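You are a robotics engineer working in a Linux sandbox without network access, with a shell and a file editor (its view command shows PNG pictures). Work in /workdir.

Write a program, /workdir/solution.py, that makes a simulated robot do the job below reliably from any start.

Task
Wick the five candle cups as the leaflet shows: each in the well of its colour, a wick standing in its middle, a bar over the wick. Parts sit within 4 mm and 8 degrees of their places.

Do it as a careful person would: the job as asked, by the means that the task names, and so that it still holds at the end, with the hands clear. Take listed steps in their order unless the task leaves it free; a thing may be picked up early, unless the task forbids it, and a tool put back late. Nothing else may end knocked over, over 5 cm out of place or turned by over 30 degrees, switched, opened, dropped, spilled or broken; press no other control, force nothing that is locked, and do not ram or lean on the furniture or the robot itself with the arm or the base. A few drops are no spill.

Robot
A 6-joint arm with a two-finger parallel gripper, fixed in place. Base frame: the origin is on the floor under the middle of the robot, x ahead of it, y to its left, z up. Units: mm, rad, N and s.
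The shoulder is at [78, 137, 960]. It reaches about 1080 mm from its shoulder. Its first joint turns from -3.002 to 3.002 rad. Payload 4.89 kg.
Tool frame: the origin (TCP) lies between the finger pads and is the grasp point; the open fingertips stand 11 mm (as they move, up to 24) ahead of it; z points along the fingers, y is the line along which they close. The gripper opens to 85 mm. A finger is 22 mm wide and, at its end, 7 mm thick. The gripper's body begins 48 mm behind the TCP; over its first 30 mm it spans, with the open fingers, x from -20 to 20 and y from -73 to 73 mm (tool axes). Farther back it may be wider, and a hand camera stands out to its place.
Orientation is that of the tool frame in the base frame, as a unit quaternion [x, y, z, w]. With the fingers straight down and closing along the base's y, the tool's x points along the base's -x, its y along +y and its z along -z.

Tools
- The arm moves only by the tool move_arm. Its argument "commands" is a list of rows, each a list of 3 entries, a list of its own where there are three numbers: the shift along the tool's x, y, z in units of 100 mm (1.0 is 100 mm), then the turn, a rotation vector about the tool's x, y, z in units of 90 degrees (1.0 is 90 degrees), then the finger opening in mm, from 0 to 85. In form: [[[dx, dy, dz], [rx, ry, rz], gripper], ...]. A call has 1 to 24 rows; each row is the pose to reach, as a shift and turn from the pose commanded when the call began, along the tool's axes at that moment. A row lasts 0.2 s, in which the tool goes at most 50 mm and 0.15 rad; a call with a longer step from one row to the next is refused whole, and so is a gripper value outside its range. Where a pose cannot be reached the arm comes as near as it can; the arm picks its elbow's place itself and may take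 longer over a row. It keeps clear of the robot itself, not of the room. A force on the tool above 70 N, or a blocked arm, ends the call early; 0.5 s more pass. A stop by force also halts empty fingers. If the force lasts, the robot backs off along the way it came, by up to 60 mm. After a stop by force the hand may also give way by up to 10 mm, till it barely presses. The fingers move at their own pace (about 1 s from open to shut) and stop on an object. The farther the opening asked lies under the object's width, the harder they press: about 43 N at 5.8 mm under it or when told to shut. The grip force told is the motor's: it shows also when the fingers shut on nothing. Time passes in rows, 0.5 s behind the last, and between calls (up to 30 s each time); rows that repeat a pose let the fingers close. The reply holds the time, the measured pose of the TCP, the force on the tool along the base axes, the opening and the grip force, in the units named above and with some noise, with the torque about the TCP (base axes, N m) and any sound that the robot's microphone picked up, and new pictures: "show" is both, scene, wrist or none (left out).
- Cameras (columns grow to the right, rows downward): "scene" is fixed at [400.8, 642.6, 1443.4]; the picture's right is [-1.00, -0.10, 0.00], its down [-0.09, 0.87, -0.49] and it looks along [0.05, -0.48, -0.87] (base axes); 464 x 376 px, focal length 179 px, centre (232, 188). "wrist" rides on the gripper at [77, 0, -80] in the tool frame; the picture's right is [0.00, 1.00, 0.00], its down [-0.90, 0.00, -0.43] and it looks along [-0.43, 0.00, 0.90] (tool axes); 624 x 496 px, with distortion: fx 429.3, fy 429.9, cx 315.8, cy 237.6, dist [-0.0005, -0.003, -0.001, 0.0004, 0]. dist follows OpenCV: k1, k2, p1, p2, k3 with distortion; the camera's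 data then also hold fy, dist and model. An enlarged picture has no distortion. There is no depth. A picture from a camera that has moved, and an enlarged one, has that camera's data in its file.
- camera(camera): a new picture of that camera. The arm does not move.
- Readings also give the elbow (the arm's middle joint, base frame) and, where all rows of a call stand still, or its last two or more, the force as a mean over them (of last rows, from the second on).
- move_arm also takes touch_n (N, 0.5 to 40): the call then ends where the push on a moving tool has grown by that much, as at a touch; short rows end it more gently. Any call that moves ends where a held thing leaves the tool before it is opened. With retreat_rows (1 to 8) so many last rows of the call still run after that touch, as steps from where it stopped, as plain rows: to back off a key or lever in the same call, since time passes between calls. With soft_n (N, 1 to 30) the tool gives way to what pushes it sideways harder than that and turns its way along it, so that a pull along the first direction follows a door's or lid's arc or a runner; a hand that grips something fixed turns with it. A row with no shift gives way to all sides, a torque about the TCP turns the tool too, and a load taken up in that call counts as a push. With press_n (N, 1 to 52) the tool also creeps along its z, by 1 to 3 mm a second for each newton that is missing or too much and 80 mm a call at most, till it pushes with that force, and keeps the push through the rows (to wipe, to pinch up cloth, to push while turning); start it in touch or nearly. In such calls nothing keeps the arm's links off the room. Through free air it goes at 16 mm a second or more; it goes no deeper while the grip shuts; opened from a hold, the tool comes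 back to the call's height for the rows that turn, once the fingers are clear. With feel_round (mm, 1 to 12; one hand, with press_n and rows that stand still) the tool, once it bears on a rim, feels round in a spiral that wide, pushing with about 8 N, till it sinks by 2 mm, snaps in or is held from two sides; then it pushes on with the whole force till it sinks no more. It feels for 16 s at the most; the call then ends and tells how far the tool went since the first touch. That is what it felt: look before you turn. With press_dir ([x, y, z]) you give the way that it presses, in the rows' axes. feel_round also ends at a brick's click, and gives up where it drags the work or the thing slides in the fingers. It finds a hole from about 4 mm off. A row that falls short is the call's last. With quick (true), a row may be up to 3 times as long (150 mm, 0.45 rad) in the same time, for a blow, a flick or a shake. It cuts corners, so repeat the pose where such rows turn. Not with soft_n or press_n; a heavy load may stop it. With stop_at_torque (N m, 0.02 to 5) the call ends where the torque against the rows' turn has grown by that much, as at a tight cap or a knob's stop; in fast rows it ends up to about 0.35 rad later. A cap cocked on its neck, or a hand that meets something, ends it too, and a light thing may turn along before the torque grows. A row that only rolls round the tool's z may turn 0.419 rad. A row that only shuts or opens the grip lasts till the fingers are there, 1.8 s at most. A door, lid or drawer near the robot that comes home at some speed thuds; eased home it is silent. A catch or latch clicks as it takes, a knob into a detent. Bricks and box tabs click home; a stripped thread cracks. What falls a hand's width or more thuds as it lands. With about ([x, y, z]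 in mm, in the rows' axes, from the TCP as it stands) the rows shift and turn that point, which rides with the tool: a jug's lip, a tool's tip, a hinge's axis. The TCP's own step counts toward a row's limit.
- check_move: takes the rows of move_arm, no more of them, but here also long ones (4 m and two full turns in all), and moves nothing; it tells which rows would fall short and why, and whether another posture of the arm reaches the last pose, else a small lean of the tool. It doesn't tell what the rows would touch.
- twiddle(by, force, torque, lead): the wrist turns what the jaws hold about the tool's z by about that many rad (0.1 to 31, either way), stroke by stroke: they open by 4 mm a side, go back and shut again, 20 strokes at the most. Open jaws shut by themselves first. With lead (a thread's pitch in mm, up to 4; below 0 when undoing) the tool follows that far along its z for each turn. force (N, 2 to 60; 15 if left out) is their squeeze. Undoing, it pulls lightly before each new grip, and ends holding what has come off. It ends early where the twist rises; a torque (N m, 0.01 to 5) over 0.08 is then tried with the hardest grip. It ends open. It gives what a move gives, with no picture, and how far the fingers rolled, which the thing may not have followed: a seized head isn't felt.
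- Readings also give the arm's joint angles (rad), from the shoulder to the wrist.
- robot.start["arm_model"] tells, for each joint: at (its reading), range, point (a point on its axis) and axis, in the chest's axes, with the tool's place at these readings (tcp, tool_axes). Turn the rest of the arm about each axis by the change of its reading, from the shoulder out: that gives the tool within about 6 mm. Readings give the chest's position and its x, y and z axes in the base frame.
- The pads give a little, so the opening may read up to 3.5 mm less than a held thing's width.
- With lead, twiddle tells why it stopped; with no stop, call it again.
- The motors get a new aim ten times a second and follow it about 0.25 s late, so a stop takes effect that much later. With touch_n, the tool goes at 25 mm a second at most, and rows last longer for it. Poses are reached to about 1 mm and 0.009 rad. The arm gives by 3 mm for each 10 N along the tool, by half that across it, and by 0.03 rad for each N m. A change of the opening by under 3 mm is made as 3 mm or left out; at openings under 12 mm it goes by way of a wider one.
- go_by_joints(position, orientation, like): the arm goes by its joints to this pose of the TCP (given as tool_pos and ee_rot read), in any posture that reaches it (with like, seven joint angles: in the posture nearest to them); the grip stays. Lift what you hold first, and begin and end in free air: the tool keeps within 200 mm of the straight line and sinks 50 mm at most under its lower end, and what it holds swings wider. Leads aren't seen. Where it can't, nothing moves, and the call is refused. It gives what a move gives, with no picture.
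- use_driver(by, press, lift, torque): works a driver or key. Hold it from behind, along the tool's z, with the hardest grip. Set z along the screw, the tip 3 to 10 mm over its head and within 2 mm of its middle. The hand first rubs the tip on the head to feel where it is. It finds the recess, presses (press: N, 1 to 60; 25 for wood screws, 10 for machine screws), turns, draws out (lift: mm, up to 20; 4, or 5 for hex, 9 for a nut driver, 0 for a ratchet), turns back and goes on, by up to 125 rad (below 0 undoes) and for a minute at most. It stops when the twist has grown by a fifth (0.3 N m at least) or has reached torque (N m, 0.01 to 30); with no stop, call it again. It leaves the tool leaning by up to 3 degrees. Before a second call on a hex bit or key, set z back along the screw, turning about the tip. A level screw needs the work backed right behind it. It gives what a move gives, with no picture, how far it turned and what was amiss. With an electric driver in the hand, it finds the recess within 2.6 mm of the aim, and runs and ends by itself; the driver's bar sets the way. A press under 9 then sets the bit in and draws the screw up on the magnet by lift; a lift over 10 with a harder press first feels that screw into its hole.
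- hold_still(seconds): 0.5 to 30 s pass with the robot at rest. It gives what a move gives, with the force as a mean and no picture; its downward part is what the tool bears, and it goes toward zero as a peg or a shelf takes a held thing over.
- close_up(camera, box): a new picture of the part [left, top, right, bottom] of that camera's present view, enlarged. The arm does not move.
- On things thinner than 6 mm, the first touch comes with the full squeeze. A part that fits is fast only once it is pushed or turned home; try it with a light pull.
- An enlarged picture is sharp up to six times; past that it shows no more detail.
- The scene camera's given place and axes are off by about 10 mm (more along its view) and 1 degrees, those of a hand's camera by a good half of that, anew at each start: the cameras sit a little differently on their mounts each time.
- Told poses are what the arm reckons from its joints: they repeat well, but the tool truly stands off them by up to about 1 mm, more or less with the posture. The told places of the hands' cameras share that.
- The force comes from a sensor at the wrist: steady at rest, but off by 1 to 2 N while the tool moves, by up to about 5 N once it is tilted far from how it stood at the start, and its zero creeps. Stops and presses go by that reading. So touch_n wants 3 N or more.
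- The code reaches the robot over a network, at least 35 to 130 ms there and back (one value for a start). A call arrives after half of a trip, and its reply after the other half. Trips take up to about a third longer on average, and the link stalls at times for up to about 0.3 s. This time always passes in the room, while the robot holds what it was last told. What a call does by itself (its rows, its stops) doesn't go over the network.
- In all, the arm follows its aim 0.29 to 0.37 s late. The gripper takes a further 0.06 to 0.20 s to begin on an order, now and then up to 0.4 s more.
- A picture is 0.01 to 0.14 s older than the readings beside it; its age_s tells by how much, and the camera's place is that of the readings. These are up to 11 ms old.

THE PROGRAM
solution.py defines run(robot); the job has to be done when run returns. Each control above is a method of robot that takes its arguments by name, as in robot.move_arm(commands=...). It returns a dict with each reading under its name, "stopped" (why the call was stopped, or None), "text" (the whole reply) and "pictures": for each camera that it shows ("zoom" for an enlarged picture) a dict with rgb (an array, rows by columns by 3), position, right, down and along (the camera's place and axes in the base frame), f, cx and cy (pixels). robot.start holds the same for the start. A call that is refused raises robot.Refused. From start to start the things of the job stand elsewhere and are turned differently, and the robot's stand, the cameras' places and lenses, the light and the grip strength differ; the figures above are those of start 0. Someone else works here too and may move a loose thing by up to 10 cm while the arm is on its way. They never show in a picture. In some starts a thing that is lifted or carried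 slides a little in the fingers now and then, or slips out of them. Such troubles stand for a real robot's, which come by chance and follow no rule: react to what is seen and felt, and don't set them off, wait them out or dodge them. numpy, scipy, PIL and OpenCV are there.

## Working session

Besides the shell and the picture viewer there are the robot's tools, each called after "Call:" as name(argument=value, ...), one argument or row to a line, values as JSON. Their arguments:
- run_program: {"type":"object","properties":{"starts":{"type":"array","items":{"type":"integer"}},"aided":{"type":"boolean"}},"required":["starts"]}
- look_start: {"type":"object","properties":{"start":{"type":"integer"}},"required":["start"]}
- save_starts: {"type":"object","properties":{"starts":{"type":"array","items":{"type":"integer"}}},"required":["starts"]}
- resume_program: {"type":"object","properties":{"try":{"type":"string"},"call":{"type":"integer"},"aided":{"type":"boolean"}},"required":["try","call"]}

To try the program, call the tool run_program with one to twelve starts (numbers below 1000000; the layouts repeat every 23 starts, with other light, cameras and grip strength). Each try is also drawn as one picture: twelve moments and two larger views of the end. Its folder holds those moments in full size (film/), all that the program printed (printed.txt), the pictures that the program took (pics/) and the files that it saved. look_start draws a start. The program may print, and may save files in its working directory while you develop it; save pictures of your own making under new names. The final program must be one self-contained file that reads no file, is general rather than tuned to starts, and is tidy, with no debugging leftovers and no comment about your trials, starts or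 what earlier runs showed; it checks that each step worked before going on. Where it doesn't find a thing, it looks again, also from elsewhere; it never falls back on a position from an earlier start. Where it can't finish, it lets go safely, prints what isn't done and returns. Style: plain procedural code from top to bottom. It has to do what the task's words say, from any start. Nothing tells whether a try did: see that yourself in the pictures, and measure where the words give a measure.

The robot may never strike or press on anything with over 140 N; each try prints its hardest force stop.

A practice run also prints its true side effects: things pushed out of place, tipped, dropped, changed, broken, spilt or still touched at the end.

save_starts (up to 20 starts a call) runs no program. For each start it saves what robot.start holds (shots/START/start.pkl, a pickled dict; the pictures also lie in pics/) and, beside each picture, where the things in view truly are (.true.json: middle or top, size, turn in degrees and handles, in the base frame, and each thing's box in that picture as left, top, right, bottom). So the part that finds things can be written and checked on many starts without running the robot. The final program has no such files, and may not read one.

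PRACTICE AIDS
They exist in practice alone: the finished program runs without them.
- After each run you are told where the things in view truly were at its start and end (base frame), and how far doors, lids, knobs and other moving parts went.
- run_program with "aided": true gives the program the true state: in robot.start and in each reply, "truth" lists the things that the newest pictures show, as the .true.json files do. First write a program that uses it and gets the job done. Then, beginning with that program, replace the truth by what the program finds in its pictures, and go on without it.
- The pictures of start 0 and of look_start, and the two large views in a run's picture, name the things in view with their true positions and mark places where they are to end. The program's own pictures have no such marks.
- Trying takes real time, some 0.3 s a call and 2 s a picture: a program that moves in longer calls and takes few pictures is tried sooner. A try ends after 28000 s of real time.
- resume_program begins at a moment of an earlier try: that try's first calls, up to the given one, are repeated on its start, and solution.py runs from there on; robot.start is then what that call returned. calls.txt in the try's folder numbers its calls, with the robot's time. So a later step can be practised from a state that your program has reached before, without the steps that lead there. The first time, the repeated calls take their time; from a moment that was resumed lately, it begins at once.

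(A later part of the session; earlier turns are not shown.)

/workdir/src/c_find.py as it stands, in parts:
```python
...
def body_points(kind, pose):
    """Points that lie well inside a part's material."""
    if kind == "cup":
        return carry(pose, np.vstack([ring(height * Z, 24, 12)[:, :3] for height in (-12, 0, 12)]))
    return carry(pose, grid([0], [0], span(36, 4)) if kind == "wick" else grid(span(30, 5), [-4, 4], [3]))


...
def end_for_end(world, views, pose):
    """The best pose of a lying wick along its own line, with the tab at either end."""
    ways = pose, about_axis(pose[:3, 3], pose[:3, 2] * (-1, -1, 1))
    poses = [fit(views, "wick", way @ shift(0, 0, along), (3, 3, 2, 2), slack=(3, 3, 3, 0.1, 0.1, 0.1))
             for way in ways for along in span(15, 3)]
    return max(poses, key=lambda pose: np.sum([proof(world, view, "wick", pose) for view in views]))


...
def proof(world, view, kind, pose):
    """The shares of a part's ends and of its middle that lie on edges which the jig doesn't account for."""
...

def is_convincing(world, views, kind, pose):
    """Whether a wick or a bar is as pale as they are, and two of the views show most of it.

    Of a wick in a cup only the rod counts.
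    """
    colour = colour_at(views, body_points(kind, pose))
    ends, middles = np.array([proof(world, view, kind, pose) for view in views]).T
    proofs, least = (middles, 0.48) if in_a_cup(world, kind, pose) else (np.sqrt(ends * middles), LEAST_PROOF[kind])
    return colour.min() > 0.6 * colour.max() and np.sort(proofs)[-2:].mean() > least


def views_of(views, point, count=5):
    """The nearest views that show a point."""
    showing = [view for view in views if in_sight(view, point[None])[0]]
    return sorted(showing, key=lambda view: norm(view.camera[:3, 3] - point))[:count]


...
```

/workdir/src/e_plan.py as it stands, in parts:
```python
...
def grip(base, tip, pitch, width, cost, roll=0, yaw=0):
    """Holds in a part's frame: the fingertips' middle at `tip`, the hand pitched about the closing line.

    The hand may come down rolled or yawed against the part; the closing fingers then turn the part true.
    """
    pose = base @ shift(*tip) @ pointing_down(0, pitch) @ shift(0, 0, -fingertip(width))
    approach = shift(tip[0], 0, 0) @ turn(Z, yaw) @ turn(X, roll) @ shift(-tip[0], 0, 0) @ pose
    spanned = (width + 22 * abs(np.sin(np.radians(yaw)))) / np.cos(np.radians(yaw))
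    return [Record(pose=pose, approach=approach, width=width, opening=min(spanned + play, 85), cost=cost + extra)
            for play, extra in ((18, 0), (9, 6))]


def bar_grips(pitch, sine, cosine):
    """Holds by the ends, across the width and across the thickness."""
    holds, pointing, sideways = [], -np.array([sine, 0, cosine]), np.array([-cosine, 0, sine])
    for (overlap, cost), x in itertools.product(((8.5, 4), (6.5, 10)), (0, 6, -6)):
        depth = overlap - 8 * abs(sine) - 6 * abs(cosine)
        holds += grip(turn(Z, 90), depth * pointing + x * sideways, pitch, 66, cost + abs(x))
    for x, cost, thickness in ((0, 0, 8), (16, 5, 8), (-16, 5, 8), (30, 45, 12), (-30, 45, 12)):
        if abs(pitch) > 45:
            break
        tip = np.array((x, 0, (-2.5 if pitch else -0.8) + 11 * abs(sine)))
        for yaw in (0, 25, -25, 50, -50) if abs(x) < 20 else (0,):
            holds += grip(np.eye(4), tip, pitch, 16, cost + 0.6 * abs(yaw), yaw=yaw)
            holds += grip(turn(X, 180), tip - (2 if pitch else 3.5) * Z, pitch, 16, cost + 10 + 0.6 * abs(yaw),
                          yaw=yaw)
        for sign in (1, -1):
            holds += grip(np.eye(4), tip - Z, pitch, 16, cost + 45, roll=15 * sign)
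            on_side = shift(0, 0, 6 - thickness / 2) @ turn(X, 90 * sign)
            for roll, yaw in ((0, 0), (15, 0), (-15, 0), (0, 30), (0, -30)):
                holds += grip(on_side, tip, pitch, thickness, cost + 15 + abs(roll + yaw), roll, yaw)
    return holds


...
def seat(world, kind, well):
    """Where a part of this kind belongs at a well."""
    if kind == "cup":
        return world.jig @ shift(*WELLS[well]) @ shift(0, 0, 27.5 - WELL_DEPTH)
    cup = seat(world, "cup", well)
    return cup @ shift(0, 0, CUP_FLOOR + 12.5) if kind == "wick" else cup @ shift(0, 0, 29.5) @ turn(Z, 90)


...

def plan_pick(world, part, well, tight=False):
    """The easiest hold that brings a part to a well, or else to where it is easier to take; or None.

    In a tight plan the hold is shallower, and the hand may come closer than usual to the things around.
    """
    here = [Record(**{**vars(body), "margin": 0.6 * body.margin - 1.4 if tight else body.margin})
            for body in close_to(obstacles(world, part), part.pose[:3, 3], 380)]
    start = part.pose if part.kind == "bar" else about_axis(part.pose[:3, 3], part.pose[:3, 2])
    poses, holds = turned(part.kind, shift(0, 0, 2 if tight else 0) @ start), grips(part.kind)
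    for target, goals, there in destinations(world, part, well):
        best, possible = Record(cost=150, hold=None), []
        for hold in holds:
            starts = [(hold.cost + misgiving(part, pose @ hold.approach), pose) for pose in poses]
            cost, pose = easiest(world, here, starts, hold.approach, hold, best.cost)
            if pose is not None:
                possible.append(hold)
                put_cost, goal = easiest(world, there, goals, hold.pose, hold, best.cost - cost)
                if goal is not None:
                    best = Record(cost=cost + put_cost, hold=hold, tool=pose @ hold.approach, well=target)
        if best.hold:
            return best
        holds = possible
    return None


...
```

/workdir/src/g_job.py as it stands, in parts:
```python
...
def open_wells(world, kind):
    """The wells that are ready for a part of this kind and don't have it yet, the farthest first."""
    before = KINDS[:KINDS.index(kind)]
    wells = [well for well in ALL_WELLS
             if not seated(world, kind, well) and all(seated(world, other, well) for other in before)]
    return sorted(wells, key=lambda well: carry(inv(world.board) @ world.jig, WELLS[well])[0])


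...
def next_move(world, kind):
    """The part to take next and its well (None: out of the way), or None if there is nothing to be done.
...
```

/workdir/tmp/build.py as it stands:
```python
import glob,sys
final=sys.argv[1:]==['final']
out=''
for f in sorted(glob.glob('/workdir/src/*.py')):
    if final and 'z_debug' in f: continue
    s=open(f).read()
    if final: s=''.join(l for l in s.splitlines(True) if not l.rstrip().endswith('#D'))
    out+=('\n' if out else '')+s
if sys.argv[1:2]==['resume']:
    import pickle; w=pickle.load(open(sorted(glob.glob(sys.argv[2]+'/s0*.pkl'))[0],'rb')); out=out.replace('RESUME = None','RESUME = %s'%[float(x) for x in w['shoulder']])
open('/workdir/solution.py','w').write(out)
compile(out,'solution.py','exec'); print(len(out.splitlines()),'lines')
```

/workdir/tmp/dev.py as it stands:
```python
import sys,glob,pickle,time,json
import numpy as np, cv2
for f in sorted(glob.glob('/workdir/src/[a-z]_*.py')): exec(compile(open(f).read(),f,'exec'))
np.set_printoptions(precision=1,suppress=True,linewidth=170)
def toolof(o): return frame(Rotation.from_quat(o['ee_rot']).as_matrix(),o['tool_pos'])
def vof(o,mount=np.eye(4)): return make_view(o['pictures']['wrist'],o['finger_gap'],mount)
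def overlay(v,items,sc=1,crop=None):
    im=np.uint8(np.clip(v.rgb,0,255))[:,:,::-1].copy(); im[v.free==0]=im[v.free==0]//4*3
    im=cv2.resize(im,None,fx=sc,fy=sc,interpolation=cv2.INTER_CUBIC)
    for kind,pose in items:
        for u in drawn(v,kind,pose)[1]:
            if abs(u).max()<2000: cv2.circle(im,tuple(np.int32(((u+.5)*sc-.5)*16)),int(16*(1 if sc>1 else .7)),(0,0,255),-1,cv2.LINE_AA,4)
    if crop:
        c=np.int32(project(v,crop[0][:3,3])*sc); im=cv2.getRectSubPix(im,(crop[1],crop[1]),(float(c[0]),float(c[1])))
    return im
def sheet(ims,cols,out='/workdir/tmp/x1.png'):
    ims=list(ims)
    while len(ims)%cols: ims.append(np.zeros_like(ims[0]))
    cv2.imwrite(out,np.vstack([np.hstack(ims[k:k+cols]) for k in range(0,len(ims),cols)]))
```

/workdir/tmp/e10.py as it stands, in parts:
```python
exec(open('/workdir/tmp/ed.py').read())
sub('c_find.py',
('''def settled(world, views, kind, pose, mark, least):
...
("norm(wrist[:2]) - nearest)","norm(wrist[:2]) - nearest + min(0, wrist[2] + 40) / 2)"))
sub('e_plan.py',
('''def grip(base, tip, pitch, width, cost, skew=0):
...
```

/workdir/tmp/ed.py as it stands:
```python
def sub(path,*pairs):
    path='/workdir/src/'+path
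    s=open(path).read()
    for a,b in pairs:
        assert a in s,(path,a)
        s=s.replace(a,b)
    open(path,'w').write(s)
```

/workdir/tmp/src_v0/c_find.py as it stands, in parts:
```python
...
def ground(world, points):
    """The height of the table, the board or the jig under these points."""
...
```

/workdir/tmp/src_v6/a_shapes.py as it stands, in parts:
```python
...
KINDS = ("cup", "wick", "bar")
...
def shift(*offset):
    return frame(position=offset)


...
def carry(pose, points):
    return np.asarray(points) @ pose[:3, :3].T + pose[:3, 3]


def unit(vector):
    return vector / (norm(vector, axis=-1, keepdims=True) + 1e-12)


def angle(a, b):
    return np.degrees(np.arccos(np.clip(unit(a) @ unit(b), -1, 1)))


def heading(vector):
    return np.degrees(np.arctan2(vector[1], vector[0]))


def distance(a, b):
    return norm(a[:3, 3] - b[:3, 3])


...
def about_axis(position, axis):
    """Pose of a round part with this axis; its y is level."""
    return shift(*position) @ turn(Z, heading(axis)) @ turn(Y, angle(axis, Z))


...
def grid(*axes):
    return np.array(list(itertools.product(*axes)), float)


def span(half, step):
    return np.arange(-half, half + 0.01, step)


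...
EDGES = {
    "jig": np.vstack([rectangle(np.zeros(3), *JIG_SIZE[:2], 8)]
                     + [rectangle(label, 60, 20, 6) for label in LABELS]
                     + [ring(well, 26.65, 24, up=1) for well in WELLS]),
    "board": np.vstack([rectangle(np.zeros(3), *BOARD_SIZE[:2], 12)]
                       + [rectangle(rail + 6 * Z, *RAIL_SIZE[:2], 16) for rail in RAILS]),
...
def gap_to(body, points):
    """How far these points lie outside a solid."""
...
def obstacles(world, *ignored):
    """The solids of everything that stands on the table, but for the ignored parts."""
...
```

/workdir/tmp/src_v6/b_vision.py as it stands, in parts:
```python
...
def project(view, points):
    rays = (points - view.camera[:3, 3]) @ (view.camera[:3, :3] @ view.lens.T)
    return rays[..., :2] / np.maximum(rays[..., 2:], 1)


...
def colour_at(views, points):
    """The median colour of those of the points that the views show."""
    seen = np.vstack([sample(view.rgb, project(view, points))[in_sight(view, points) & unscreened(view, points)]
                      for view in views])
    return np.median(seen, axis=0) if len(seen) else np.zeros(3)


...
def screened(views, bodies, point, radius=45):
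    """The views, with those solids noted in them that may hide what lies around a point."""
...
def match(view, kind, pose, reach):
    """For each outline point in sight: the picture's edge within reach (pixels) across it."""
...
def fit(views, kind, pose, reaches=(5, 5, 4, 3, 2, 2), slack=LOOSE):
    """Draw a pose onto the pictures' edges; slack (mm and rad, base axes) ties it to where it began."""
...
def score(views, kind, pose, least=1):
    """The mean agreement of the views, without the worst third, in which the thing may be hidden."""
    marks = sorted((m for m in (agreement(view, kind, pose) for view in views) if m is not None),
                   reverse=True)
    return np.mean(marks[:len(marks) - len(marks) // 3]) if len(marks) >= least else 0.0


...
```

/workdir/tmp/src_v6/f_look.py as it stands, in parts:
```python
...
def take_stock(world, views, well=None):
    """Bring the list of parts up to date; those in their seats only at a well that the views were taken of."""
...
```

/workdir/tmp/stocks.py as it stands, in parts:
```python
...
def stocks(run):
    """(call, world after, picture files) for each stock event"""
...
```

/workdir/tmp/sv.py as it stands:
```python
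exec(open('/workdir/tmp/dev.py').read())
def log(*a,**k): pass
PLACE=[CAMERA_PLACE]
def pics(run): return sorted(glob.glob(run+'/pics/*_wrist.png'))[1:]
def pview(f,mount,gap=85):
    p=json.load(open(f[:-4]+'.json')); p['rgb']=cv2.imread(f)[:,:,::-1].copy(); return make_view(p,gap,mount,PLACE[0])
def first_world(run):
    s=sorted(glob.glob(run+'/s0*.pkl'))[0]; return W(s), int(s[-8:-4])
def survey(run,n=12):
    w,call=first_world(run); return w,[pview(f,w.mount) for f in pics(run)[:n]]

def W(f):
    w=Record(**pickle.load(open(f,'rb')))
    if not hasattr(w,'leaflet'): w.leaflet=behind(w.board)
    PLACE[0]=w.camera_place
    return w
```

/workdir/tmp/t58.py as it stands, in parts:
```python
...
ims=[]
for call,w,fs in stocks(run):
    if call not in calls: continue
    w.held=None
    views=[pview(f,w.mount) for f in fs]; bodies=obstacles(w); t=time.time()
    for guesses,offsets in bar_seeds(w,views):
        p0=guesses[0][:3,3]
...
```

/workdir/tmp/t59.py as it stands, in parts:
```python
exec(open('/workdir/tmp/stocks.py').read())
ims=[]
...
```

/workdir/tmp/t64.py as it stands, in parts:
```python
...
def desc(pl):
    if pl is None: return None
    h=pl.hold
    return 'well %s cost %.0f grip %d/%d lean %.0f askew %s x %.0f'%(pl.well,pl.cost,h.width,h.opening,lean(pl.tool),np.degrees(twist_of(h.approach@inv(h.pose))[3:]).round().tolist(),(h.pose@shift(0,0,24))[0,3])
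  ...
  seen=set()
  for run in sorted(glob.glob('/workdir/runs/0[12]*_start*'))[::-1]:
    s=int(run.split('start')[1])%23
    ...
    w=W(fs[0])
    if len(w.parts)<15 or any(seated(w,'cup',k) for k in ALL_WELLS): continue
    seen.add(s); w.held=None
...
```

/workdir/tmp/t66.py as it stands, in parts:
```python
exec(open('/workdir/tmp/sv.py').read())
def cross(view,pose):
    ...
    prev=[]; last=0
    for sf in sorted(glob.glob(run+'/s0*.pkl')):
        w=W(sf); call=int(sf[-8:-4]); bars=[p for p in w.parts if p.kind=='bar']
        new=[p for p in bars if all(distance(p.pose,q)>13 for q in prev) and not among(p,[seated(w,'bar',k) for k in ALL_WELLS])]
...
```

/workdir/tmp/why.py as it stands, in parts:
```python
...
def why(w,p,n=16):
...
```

```bash
cd /workdir && cat tmp/stocks.py; python - <<'E'
s=open('/workdir/tmp/t66.py').read()
s=s.replace("tmp/sv.py","tmp/stocks.py")
s=s.replace("""    for sf in sorted(glob.glob(run+'/s0*.pkl')):
        w=W(sf); call=int(sf[-8:-4]); bars""","""    for call,w,fs in stocks(run):
        bars""")
import re
s=re.sub(r"            im=cv2.imread.*\n.*\n","            views=[pview(f,w.mount) for f in fs]\n",s)
open('/workdir/tmp/t66.py','w').write(s)
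E
python tmp/t66.py
```

```text
exec(open('/workdir/tmp/sv.py').read())
def stocks(run):
    """(call, world after, picture files) for each stock event"""
    fs=pics(run); pos=[np.array(json.load(open(f[:-4]+'.json'))['position']) for f in fs]
    at=0
    for s in sorted(glob.glob(run+'/s0*.pkl')):
        w=W(s); call=int(s[-8:-4])
        im=cv2.imread(run+'/d%04d_stock.jpg'%call)
        n=sum(im[r:r+496,c:c+624].mean()>3 for r in range(0,im.shape[0],496) for c in range(0,im.shape[1],624))
        eye=carry(w.tool,w.camera_place)
        ks=[k for k in range(at,len(fs)) if norm(pos[k]-eye)<0.3]
        if not ks: continue
        k=ks[0]; at=k+1
        yield call,w,fs[k-n+1:k+1]
213
0.01 ns/024_start43 16 [504.0, 738.0, 770.0] 59 0.72 proof 0.48 [0.71, None, 0.72, 0.4, None]
0.02 ns/024_start30 16 [422.0, 732.0, 782.0] 60 0.66 proof 0.53 [0.68, 0.63, 0.35]
0.02 ns/024_start43 16 [441.0, 738.0, 770.0] 59 0.77 proof 0.50 [0.75, 0.78, None]
0.04 ns/024_start75 16 [272.0, 731.0, 779.0] 60 0.51 proof 0.46 [0.52, 0.7, 0.24, 0.32]
0.24 ns/021_start18 359 [339.0, 509.0, 768.0] 17 0.55 proof 0.43 [0.1, 0.13, 0.54, 0.53, 0.52]
0.43 ns/023_start14 16 [461.0, 731.0, 751.0] 8 0.65 proof 0.61 [0.57, 0.52, 0.7, 0.53]
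0.43 ns/023_start12 16 [634.0, 565.0, 761.0] 8 0.59 proof 0.56 [0.61, 0.51, 0.48, 0.45, 0.54]
0.44 ns/024_start35 16 [634.0, 564.0, 760.0] 8 0.62 proof 0.58 [0.64, 0.53, 0.52, 0.49, 0.55]
0.45 ns/023_start18 16 [632.0, 594.0, 763.0] 9 0.64 proof 0.60 [0.66, 0.55, 0.53, 0.58, 0.53]
0.46 s/024_start111 16 [482.0, 703.0, 760.0] 7 0.64 proof 0.58 [0.5, 0.5, 0.49, 0.7, 0.5]
0.46 ns/021_start12 16 [634.0, 566.0, 761.0] 12 0.59 proof 0.61 [0.53, 0.54, 0.58, 0.49, 0.68]
0.49 ns/023_start18 16 [528.0, 726.0, 753.0] 7 0.63 proof 0.58 [0.55, 0.64, 0.55, 0.51, 0.52]
0.49 uns/021_start7 196 [506.0, 614.0, 766.0] 84 0.58 proof 0.50 [0.43, 0.34, 0.72]
0.49 uns/023_start0 16 [763.0, 716.0, 752.0] 4 0.63 proof 0.58 [0.57, 0.61, 0.6, 0.66]
0.50 ns/021_start14 16 [461.0, 731.0, 751.0] 10 0.65 proof 0.64 [0.57, 0.61, 0.71, 0.62]
0.50 ns/024_start83 16 [459.0, 731.0, 751.0] 8 0.67 proof 0.64 [0.6, 0.56, 0.72, 0.56]
0.50 ns/021_start18 16 [631.0, 595.0, 762.0] 12 0.65 proof 0.68 [0.72, 0.53, 0.57, 0.66, 0.67]
0.51 ns/024_start32 16 [467.0, 733.0, 755.0] 0 0.56 proof 0.62 [0.63, 0.54, 0.59, 0.63, 0.57]
0.53 ns/024_start24 16 [564.0, 755.0, 755.0] 1 0.61 proof 0.62 [0.57, 0.67, 0.6, 0.63, 0.55]
0.53 ns/023_start18 16 [596.0, 722.0, 754.0] 5 0.7 proof 0.67 [0.65, 0.6, 0.73, 0.67, 0.55]
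0.53 ns/024_start43 16 [795.0, 684.0, 760.0] 8 0.67 proof 0.65 [0.63, 0.69, 0.65, 0.66]
0.54 ns/021_start18 16 [528.0, 725.0, 753.0] 9 0.66 proof 0.68 [0.62, 0.74, 0.65, 0.56, 0.62]
0.54 ns/023_start22 15 [741.0, 664.0, 762.0] 1 0.65 proof 0.66 [0.6, 0.75, 0.53, 0.63, 0.64]
0.54 s/024_start114 190 [678.0, 745.0, 757.0] 90 0.64 proof 0.65 [0.65, 0.56, 0.6, 0.62, 0.66]
0.55 ns/021_start12 213 [505.0, 619.0, 762.0] 2 0.77 proof 0.65 [0.77, 0.77, 0.55]
0.55 ns/021_start19 16 [483.0, 702.0, 760.0] 10 0.67 proof 0.68 [0.57, 0.63, 0.67, 0.72, None]
[53.9 61.6 70.3]
```

```bash
cd /workdir && cat > tmp/e11.py <<'E'
exec(open('/workdir/tmp/ed.py').read())
sub('c_find.py',
('''def is_convincing(world, views, kind, pose):
''','''def crosswise_proof(view, bar):
    """The share of a bar's edges across its ends that the picture shows; a long streak has none."""
    found = match(view, "bar", bar, 3)
    if not found:
        return 0.0
    first, last = project(view, carry(bar, [-20 * X, 20 * X]))
    across = (abs(found.normals @ unit(last - first)) > 0.7) & (abs(carry(inv(bar), found.points)[:, 0]) > 20)
    return found.support[across].sum() / max(across.sum(), 12)


def is_convincing(world, views, kind, pose):
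'''),
('''    colour = colour_at(views, body_points(kind, pose))
''','''    if kind == "bar" and np.sort([crosswise_proof(view, pose) for view in views])[-2:].mean() < 0.28:
        return False
    colour = colour_at(views, body_points(kind, pose))
'''))
E
python tmp/e11.py; cat > tmp/t67.py <<'E'
exec(open('/workdir/tmp/stocks.py').read())
def dbg_stock(*a): pass
for run in sys.argv[1:]:
    call,w,fs=next(stocks(run)); old=w.parts; w.parts=[]; w.held=None
    views=[pview(f,w.mount) for f in fs]; t=time.time(); take_stock(w,views)
    print(run[-14:],[sum(p.kind==k for p in w.parts) for k in KINDS],'%.0fs'%(time.time()-t),[(p.kind,p.pose[:3,3].round().tolist(),round(angle(p.pose[:3,2],Z)),round(heading(p.pose[:3,2])),round(float(p.mark),2)) for p in w.parts if all(distance(p.pose,q.pose)>2 for q in old) or p.kind=='wick' and abs(p.pose[2,2])<.6],flush=True)
E
(python tmp/t67.py runs/024_start{111,43,75,30,35} runs/017_start{42,88} > tmp/c0.log 2>&1 & python tmp/t67.py runs/021_start19 runs/015_start42 runs/024_start{33,32,83,114,24} > tmp/c1.log 2>&1; wait); cat tmp/c0.log tmp/c1.log; grep -h 'pick bar \[6[34].*7[01]' runs/0[12]*_start{0,23,46}/log.txt | cut -c1-120 | head
```

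```text
s/024_start111 [5, 5, 5] 35s [('wick', [271.0, 375.0, 744.0], 85, 90, 0.71)]
ns/024_start43 [5, 5, 5] 32s [('wick', [572.0, 378.0, 746.0], 95, -88, 0.75)]
ns/024_start75 [5, 5, 5] 36s []
ns/024_start30 [5, 5, 5] 32s [('wick', [477.0, 379.0, 746.0], 95, -88, 0.76)]
ns/024_start35 [5, 5, 5] 36s [('wick', [430.0, 374.0, 746.0], 95, -92, 0.74)]
ns/017_start42 [5, 5, 5] 30s [('wick', [271.0, 383.0, 746.0], 96, -90, 0.74)]
ns/017_start88 [5, 5, 5] 37s [('wick', [272.0, 384.0, 747.0], 92, -90, 0.69)]
ns/021_start19 [5, 5, 5] 30s [('wick', [272.0, 385.0, 746.0], 96, -90, 0.74)]
ns/015_start42 [5, 5, 5] 31s [('wick', [271.0, 383.0, 746.0], 96, -90, 0.73)]
ns/024_start33 [5, 5, 5] 31s []
ns/024_start32 [5, 5, 5] 33s []
ns/024_start83 [5, 5, 5] 36s []
s/024_start114 [5, 5, 4] 33s []
ns/024_start24 [5, 5, 5] 37s []
 205   512s pick bar [638.8 709.8 754. ] tilt 0 -> well 2 2 cost 24 grip 16/34 lean 15
 233   570s pick bar [638.6 709.6 754.6] tilt 0 -> well 4 4 cost 26 grip 16/25 lean 14
 129   364s pick bar [638.2 711.5 753.3] tilt 17 -> well 2 None cost 45 grip 16/25 lean 2
 130   374s pick bar [638.1 709.2 754.3] tilt 4 -> well 2 2 cost 24 grip 16/25 lean 15
 147   393s pick bar [638.5 711.7 752.4] tilt 17 -> well 2 None cost 46 grip 16/25 lean 2
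 148   403s pick bar [637.5 709.3 752.9] tilt 3 -> well 2 2 cost 27 grip 16/25 lean 14grep: runs/0[12]*_start23/log.txt: No such file or directory
```

```bash
cd /workdir && cat > tmp/e12.py <<'E'
exec(open('/workdir/tmp/ed.py').read())
sub('c_find.py',
('''    """The best pose of a lying wick along its own line, with the tab at either end."""
    ways = pose, about_axis(pose[:3, 3], pose[:3, 2] * (-1, -1, 1))
    poses = [fit(views, "wick", way @ shift(0, 0, along), (3, 3, 2, 2), slack=(3, 3, 3, 0.1, 0.1, 0.1))
             for way in ways for along in span(15, 3)]
    return max(poses, key=lambda pose: np.sum([proof(world, view, "wick", pose) for view in views]))
''','''    """The best pose of a lying wick along its own line, with the tab at either end but not sunk into the ground."""
    def merit(wick):
        tab = carry(wick, -39.5 * Z)
        sunk = ground(world, tab + grid(span(4, 4), span(4, 4), [0])).min() - (tab[2] - 10)
        return np.mean([sum(proof(world, view, "wick", wick)) for view in views]) - 0.06 * max(0, sunk - 2)

    ways = pose, about_axis(pose[:3, 3], -pose[:3, 2])
    return max((fit(views, "wick", way @ shift(0, 0, along), (3, 3, 2, 2), slack=(3, 3, 3, 0.1, 0.1, 0.1))
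                for way in ways for along in span(15, 3)), key=merit)
'''))
E
python tmp/e12.py; cat > tmp/t68.py <<'E'
exec(open('/workdir/tmp/stocks.py').read())
for run in sorted(glob.glob('/workdir/runs/0[12]*_start*')):
    if int(run.split('/')[-1][:3])<21: continue
    prev=[]
    for call,w,fs in stocks(run):
        ws=[p for p in w.parts if p.kind=='wick' and abs(p.pose[2,2])<0.6]
        for p in ws:
            if any(distance(p.pose,q)<1.5 for q in prev): continue
            views=[pview(f,w.mount) for f in fs]
            near=screened(views_of(views,p.pose[:3,3]),obstacles(w,p),p.pose[:3,3])
            if len(near)<2: continue
            q=end_for_end(w,near,p.pose); r=end_for_end(w,near,about_axis(p.pose[:3,3],-p.pose[:3,2]))
            flag=angle(q[:3,2],p.pose[:3,2])>10 or distance(q,p.pose)>2 or distance(q,r)>2
            if flag: print(run[-14:],call,len(near),p.pose[:3,3],'t%.0f %.2f'%(angle(p.pose[:3,2],Z),p.mark),'->',q[:3,3],'t%.0f turned %.0f %.2f'%(angle(q[:3,2],Z),angle(q[:3,2],p.pose[:3,2]),score(near,'wick',q,2)),'%.1f'%distance(q,r),flush=True)
            else: print('.',end='')
        prev=[p.pose for p in ws]
E
python tmp/t67.py runs/024_start111 runs/017_start88 & python tmp/t68.py; wait
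```

```text
....ns/021_start19 16 5 [272.1 395.5 747.8] t97 0.63 -> [272.1 385.2 746.4] t96 turned 1 0.74 0.0
ns/021_start19 131 3 [272.3 392.3 747. ] t89 0.68 -> [271.9 384.  747.3] t94 turned 5 0.77 0.0
...................s/024_start111 131 4 [270.6 374.8 744.2] t84 0.63 -> [270.7 385.3 745. ] t96 turned 180 0.73 0.0
s/024_start111 146 3 [189.9 500.6 756. ] t88 0.63 -> [192.4 500.8 755.6] t94 turned 178 0.83 0.0
s/024_start111 161 3 [192.1 497.9 761.9] t93 0.64 -> [192.  499.7 755.7] t93 turned 174 0.81 0.0
s/024_start111 172 3 [190.3 498.7 759.4] t88 0.63 -> [189.6 499.6 756.5] t94 turned 179 0.78 0.0
s/024_start111 182 3 [190.  499.6 756.7] t88 0.63 -> [192.1 500.2 754.8] t94 turned 178 0.82 0.0
s/024_start111 [5, 5, 5] 36s [('wick', [271.0, 385.0, 745.0], 95, -90, 0.75)]
....ns/017_start88 [5, 5, 5] 38s [('wick', [272.0, 384.0, 747.0], 92, -90, 0.69)]
```

```bash
cd /workdir && cat > tmp/e13.py <<'E'
exec(open('/workdir/tmp/ed.py').read())
sub('e_plan.py',
('''    return [Record(pose=pose, approach=approach, width=width, opening=min(spanned + play, 85), cost=cost + extra)
            for play, extra in ((18, 0), (9, 6))]
''','''    return [Record(pose=pose, approach=approach, yaw=yaw, width=width, opening=min(spanned + play, 85),
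                   cost=cost + extra) for play, extra in ((18, 0), (9, 6))]
'''),
("cost + 45, roll=15 * sign","cost + 28, roll=15 * sign"),
('''def plan_pick(world''','''def is_hemmed_in(world, bodies, bar, hold):
    """Whether a hold that turns a bar on the ground would push it against something."""
    if not hold.yaw:
        return False
    points = carry(bar @ hold.approach @ inv(hold.pose), EDGES["bar"][:, :3])
    gaps = [points[:, 2] - ground(world, points)] + [gap_to(body, points) for body in bodies]
    return np.min(gaps) < -2.3


def plan_pick(world'''),
('''            if pose is not None:
                possible''','''            if pose is not None and not is_hemmed_in(world, here, pose, hold):
                possible'''))
E
python tmp/e13.py; sed -i "s/for run in sorted(glob.glob('\/workdir\/runs\/0\[12\]\*_start\*'))\[::-1\]:/for run in sorted(glob.glob('\/workdir\/runs\/0[12]*_start*'))[::-1]:/; s/if len(w.parts)<15 or/if len(w.parts)!=15 or/" tmp/t64.py; (python tmp/t64.py > tmp/c0.log 2>&1 & python tmp/mc.py bar 100 1 > tmp/c1.log 2>&1; wait); cat tmp/c0.log tmp/c1.log
```

```text
1932
024_start111/s0199 well None cost 111 grip 3/21 lean 45 askew [0.0, 0.0, 0.0] x -6 0.7s
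024_start33/s0188 well None cost 87 grip 16/69 lean 45 askew [-0.0, 0.0, 50.0] x 0 0.4s
14 bar [340. 699. 756.] tilt 90 well None cost 28 grip 8/17 lean 0 askew [0.0, 0.0, 0.0] x -16 1.4s
12 wick [430. 374. 746.] tilt 95 well None cost 57 grip 3/21 lean 50 askew [0.0, 0.0, 0.0] x -3 0.9s
10 bar [679. 792. 750.] tilt 8 well 3 cost 46 grip 16/45 lean 28 askew [0.0, -0.0, -25.0] x 16 0.4s
9 bar [584. 711. 757.] tilt 90 well None cost 63 grip 66/84 lean 0 askew [0.0, 0.0, 0.0] x -0 2.1s
20 wick [573. 377. 746.] tilt 95 well None cost 57 grip 3/21 lean 50 askew [0.0, 0.0, 0.0] x -3 0.8s
20 bar [796. 683. 760.] tilt 8 well 4 cost 40 grip 16/45 lean 28 askew [-0.0, -0.0, 25.0] x -0 0.3s
0 bar [639. 710. 754.] tilt 0 well 2 cost 60 grip 16/69 lean 15 askew [0.0, -0.0, 50.0] x 16 0.4s
7 wick [476. 378. 745.] tilt 95 well None cost 57 grip 3/21 lean 50 askew [0.0, 0.0, 0.0] x -3 0.9s
7 bar [646. 746. 750.] tilt 8 well 3 cost 29 grip 16/45 lean 8 askew [0.0, -0.0, -25.0] x -16 0.3s
6 bar [492. 690. 757.] tilt 90 well None cost 9 grip 66/84 lean 0 askew [0.0, 0.0, 0.0] x 0 2.7s
19 wick [272. 396. 748.] tilt 97 well None cost 64 grip 3/21 lean 37 askew [0.0, -0.0, 0.0] x -1 0.6s
22 bar [679. 746. 757.] tilt 89 well None cost 39 grip 8/26 lean 16 askew [15.0, 0.0, 0.0] x 0 0.6s
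[0, 1, 2, 3, 4, 5, 6, 7, 8, 9, 10, 11, 12, 13, 14, 15, 16, 17, 18, 19, 20, 21, 22]
021_start10 done 2 att 2 at [327. 118.   6.] hd -131 near 3 ['none', 'NONE']
bar fails 1 of 100 steps [ 0 41 48 11] time [1.9 4.4 5.9]
```

```bash
cd /workdir && grep -h -A3 'pick bar \[6[34].*7[01]' runs/02*_start0/log.txt | cut -c1-150 | head -12; cat > tmp/t69.py <<'E'
exec(open('/workdir/tmp/why.py').read().split("if __name__")[0])
exec(open('/workdir/tmp/t64.py').read().split("if __name__")[0].split('\n',1)[1])
for run in sorted(glob.glob('runs/0[12]*_start0')+glob.glob('runs/0[12]*_start46'))[-5:]:
    w=W(sorted(glob.glob(run+'/s0*.pkl'))[0]); w.held=None
    if not all(hasattr(p,'failed_tools') for p in w.parts): 
        for p in w.parts: p.failed_tools=[]
    for kind in KINDS:
        while open_wells(w,kind) and next_move(w,kind):
            p,well=next_move(w,kind)
            if kind=='bar' and norm(p.pose[:2,3]-(639,710))<5:
                print(run,p.pose[:3,3],heading(p.pose[:3,0]),angle(p.pose[:3,2],Z),desc(plan_pick(w,p,well)),[q.pose[:3,3].round().tolist() for q in w.parts if q.kind=='bar'])
                last=w,p
                if run.startswith('runs/023'): why(w,p,8)
            p.pose=seat(w,kind,well)
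E
python tmp/t69.py
```

```text
 205   512s pick bar [638.8 709.8 754. ] tilt 0 -> well 2 2 cost 24 grip 16/34 lean 15
 206   516s     pick bar mark 0.71 d [ 0.9 -0.1  0.1] rot [-0.   0.1 -0.1] vs truth [ 0.7  0.7 -0.9] tilt 0/0
 208   518s TROUBLE [617.9 708.1 781. ] the fingers met something on their way to a bar
 212   527s stock bar [639.7 709.7 754.1] -> [638.6 709.6 754.6] tilt 0.0 mark 0.72
--
 233   570s pick bar [638.6 709.6 754.6] tilt 0 -> well 4 4 cost 26 grip 16/25 lean 14
 234   575s     pick bar mark 0.80 d [-0.  -0.1 -0. ] rot [-0.  -0.8  0. ] vs truth [-0.4  0.5 -0.4] tilt 1/0
 237   578s   grip missed -0.3 gap 16.1 force 29 None
 239   589s     hold bar mark 0.73 d [-0.  -0.2 -0.6] rot [-0.  -1.   0.1] vs truth [-0.1  0.2 -0.5] tilt 1/1
runs/015_start46 [637.9 709.  754.3] 5.755574194448544 1.2547705365797155 well 2 cost 50 grip 16/69 lean 15 askew [0.0, -0.0, 50.0] x 16 [[638.0, 709.0, 754.0], [260.0, 692.0, 819.0], [332.0, 692.0, 819.0], [754.0, 570.0, 762.0], [763.0, 715.0, 753.0]]
runs/017_start46 [637.8 709.1 754.3] 5.414625854121838 1.1580273520011395 well 2 cost 50 grip 16/69 lean 16 askew [0.0, -0.0, 50.0] x 16 [[260.0, 692.0, 819.0], [638.0, 709.0, 754.0], [332.0, 692.0, 819.0], [754.0, 571.0, 762.0], [762.0, 715.0, 752.0]]
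runs/023_start0 [638.6 709.5 754.4] 5.493052753531147 0.4797562280376637 well 2 cost 60 grip 16/69 lean 15 askew [0.0, -0.0, 50.0] x 16 [[639.0, 710.0, 754.0], [261.0, 692.0, 819.0], [333.0, 693.0, 819.0], [755.0, 571.0, 762.0], [763.0, 716.0, 752.0]]
2.8 w 16/60 cost 41 lean 45 dir 136 reach [16. 11.] roll 1.2 ('ground', 0, [-11, 15, 24])
1.6 w 16/60 cost 41 lean 35 dir 136 reach [20. 14.] roll 1.3 ('body [405. 685. 762.]', 0, [11, -37, 19])
1.6 w 16/60 cost 41 lean 35 dir 136 reach [20. 14.] roll -1.8 ('body [405. 685. 762.]', 0, [-11, 37, 19])
1.1 w 16/69 cost 35 lean 45 dir 136 reach [16. 11.] roll 1.2 ('body [405. 685. 762.]', 0, [11, -42, 16])
0.3 w 16/69 cost 35 lean 15 dir 57 reach [62. 56.] roll 2.9 ('body [404. 868. 859.]', 0, [11, -42, 16])
0.3 w 16/69 cost 35 lean 15 dir 57 reach [62. 56.] roll -0.2 ('body [404. 868. 859.]', 0, [-11, 42, 16])
0.3 w 16/60 cost 41 lean 25 dir 136 reach [22. 14.] roll 1.4 ('body [405. 685. 762.]', 0, [11, -37, 19])
0.3 w 16/60 cost 41 lean 25 dir 136 reach [22. 14.] roll -1.8 ('body [405. 685. 762.]', 0, [-11, 37, 19])
```

```bash
cd /workdir && python tmp/build.py
```

```text
1925 lines
```

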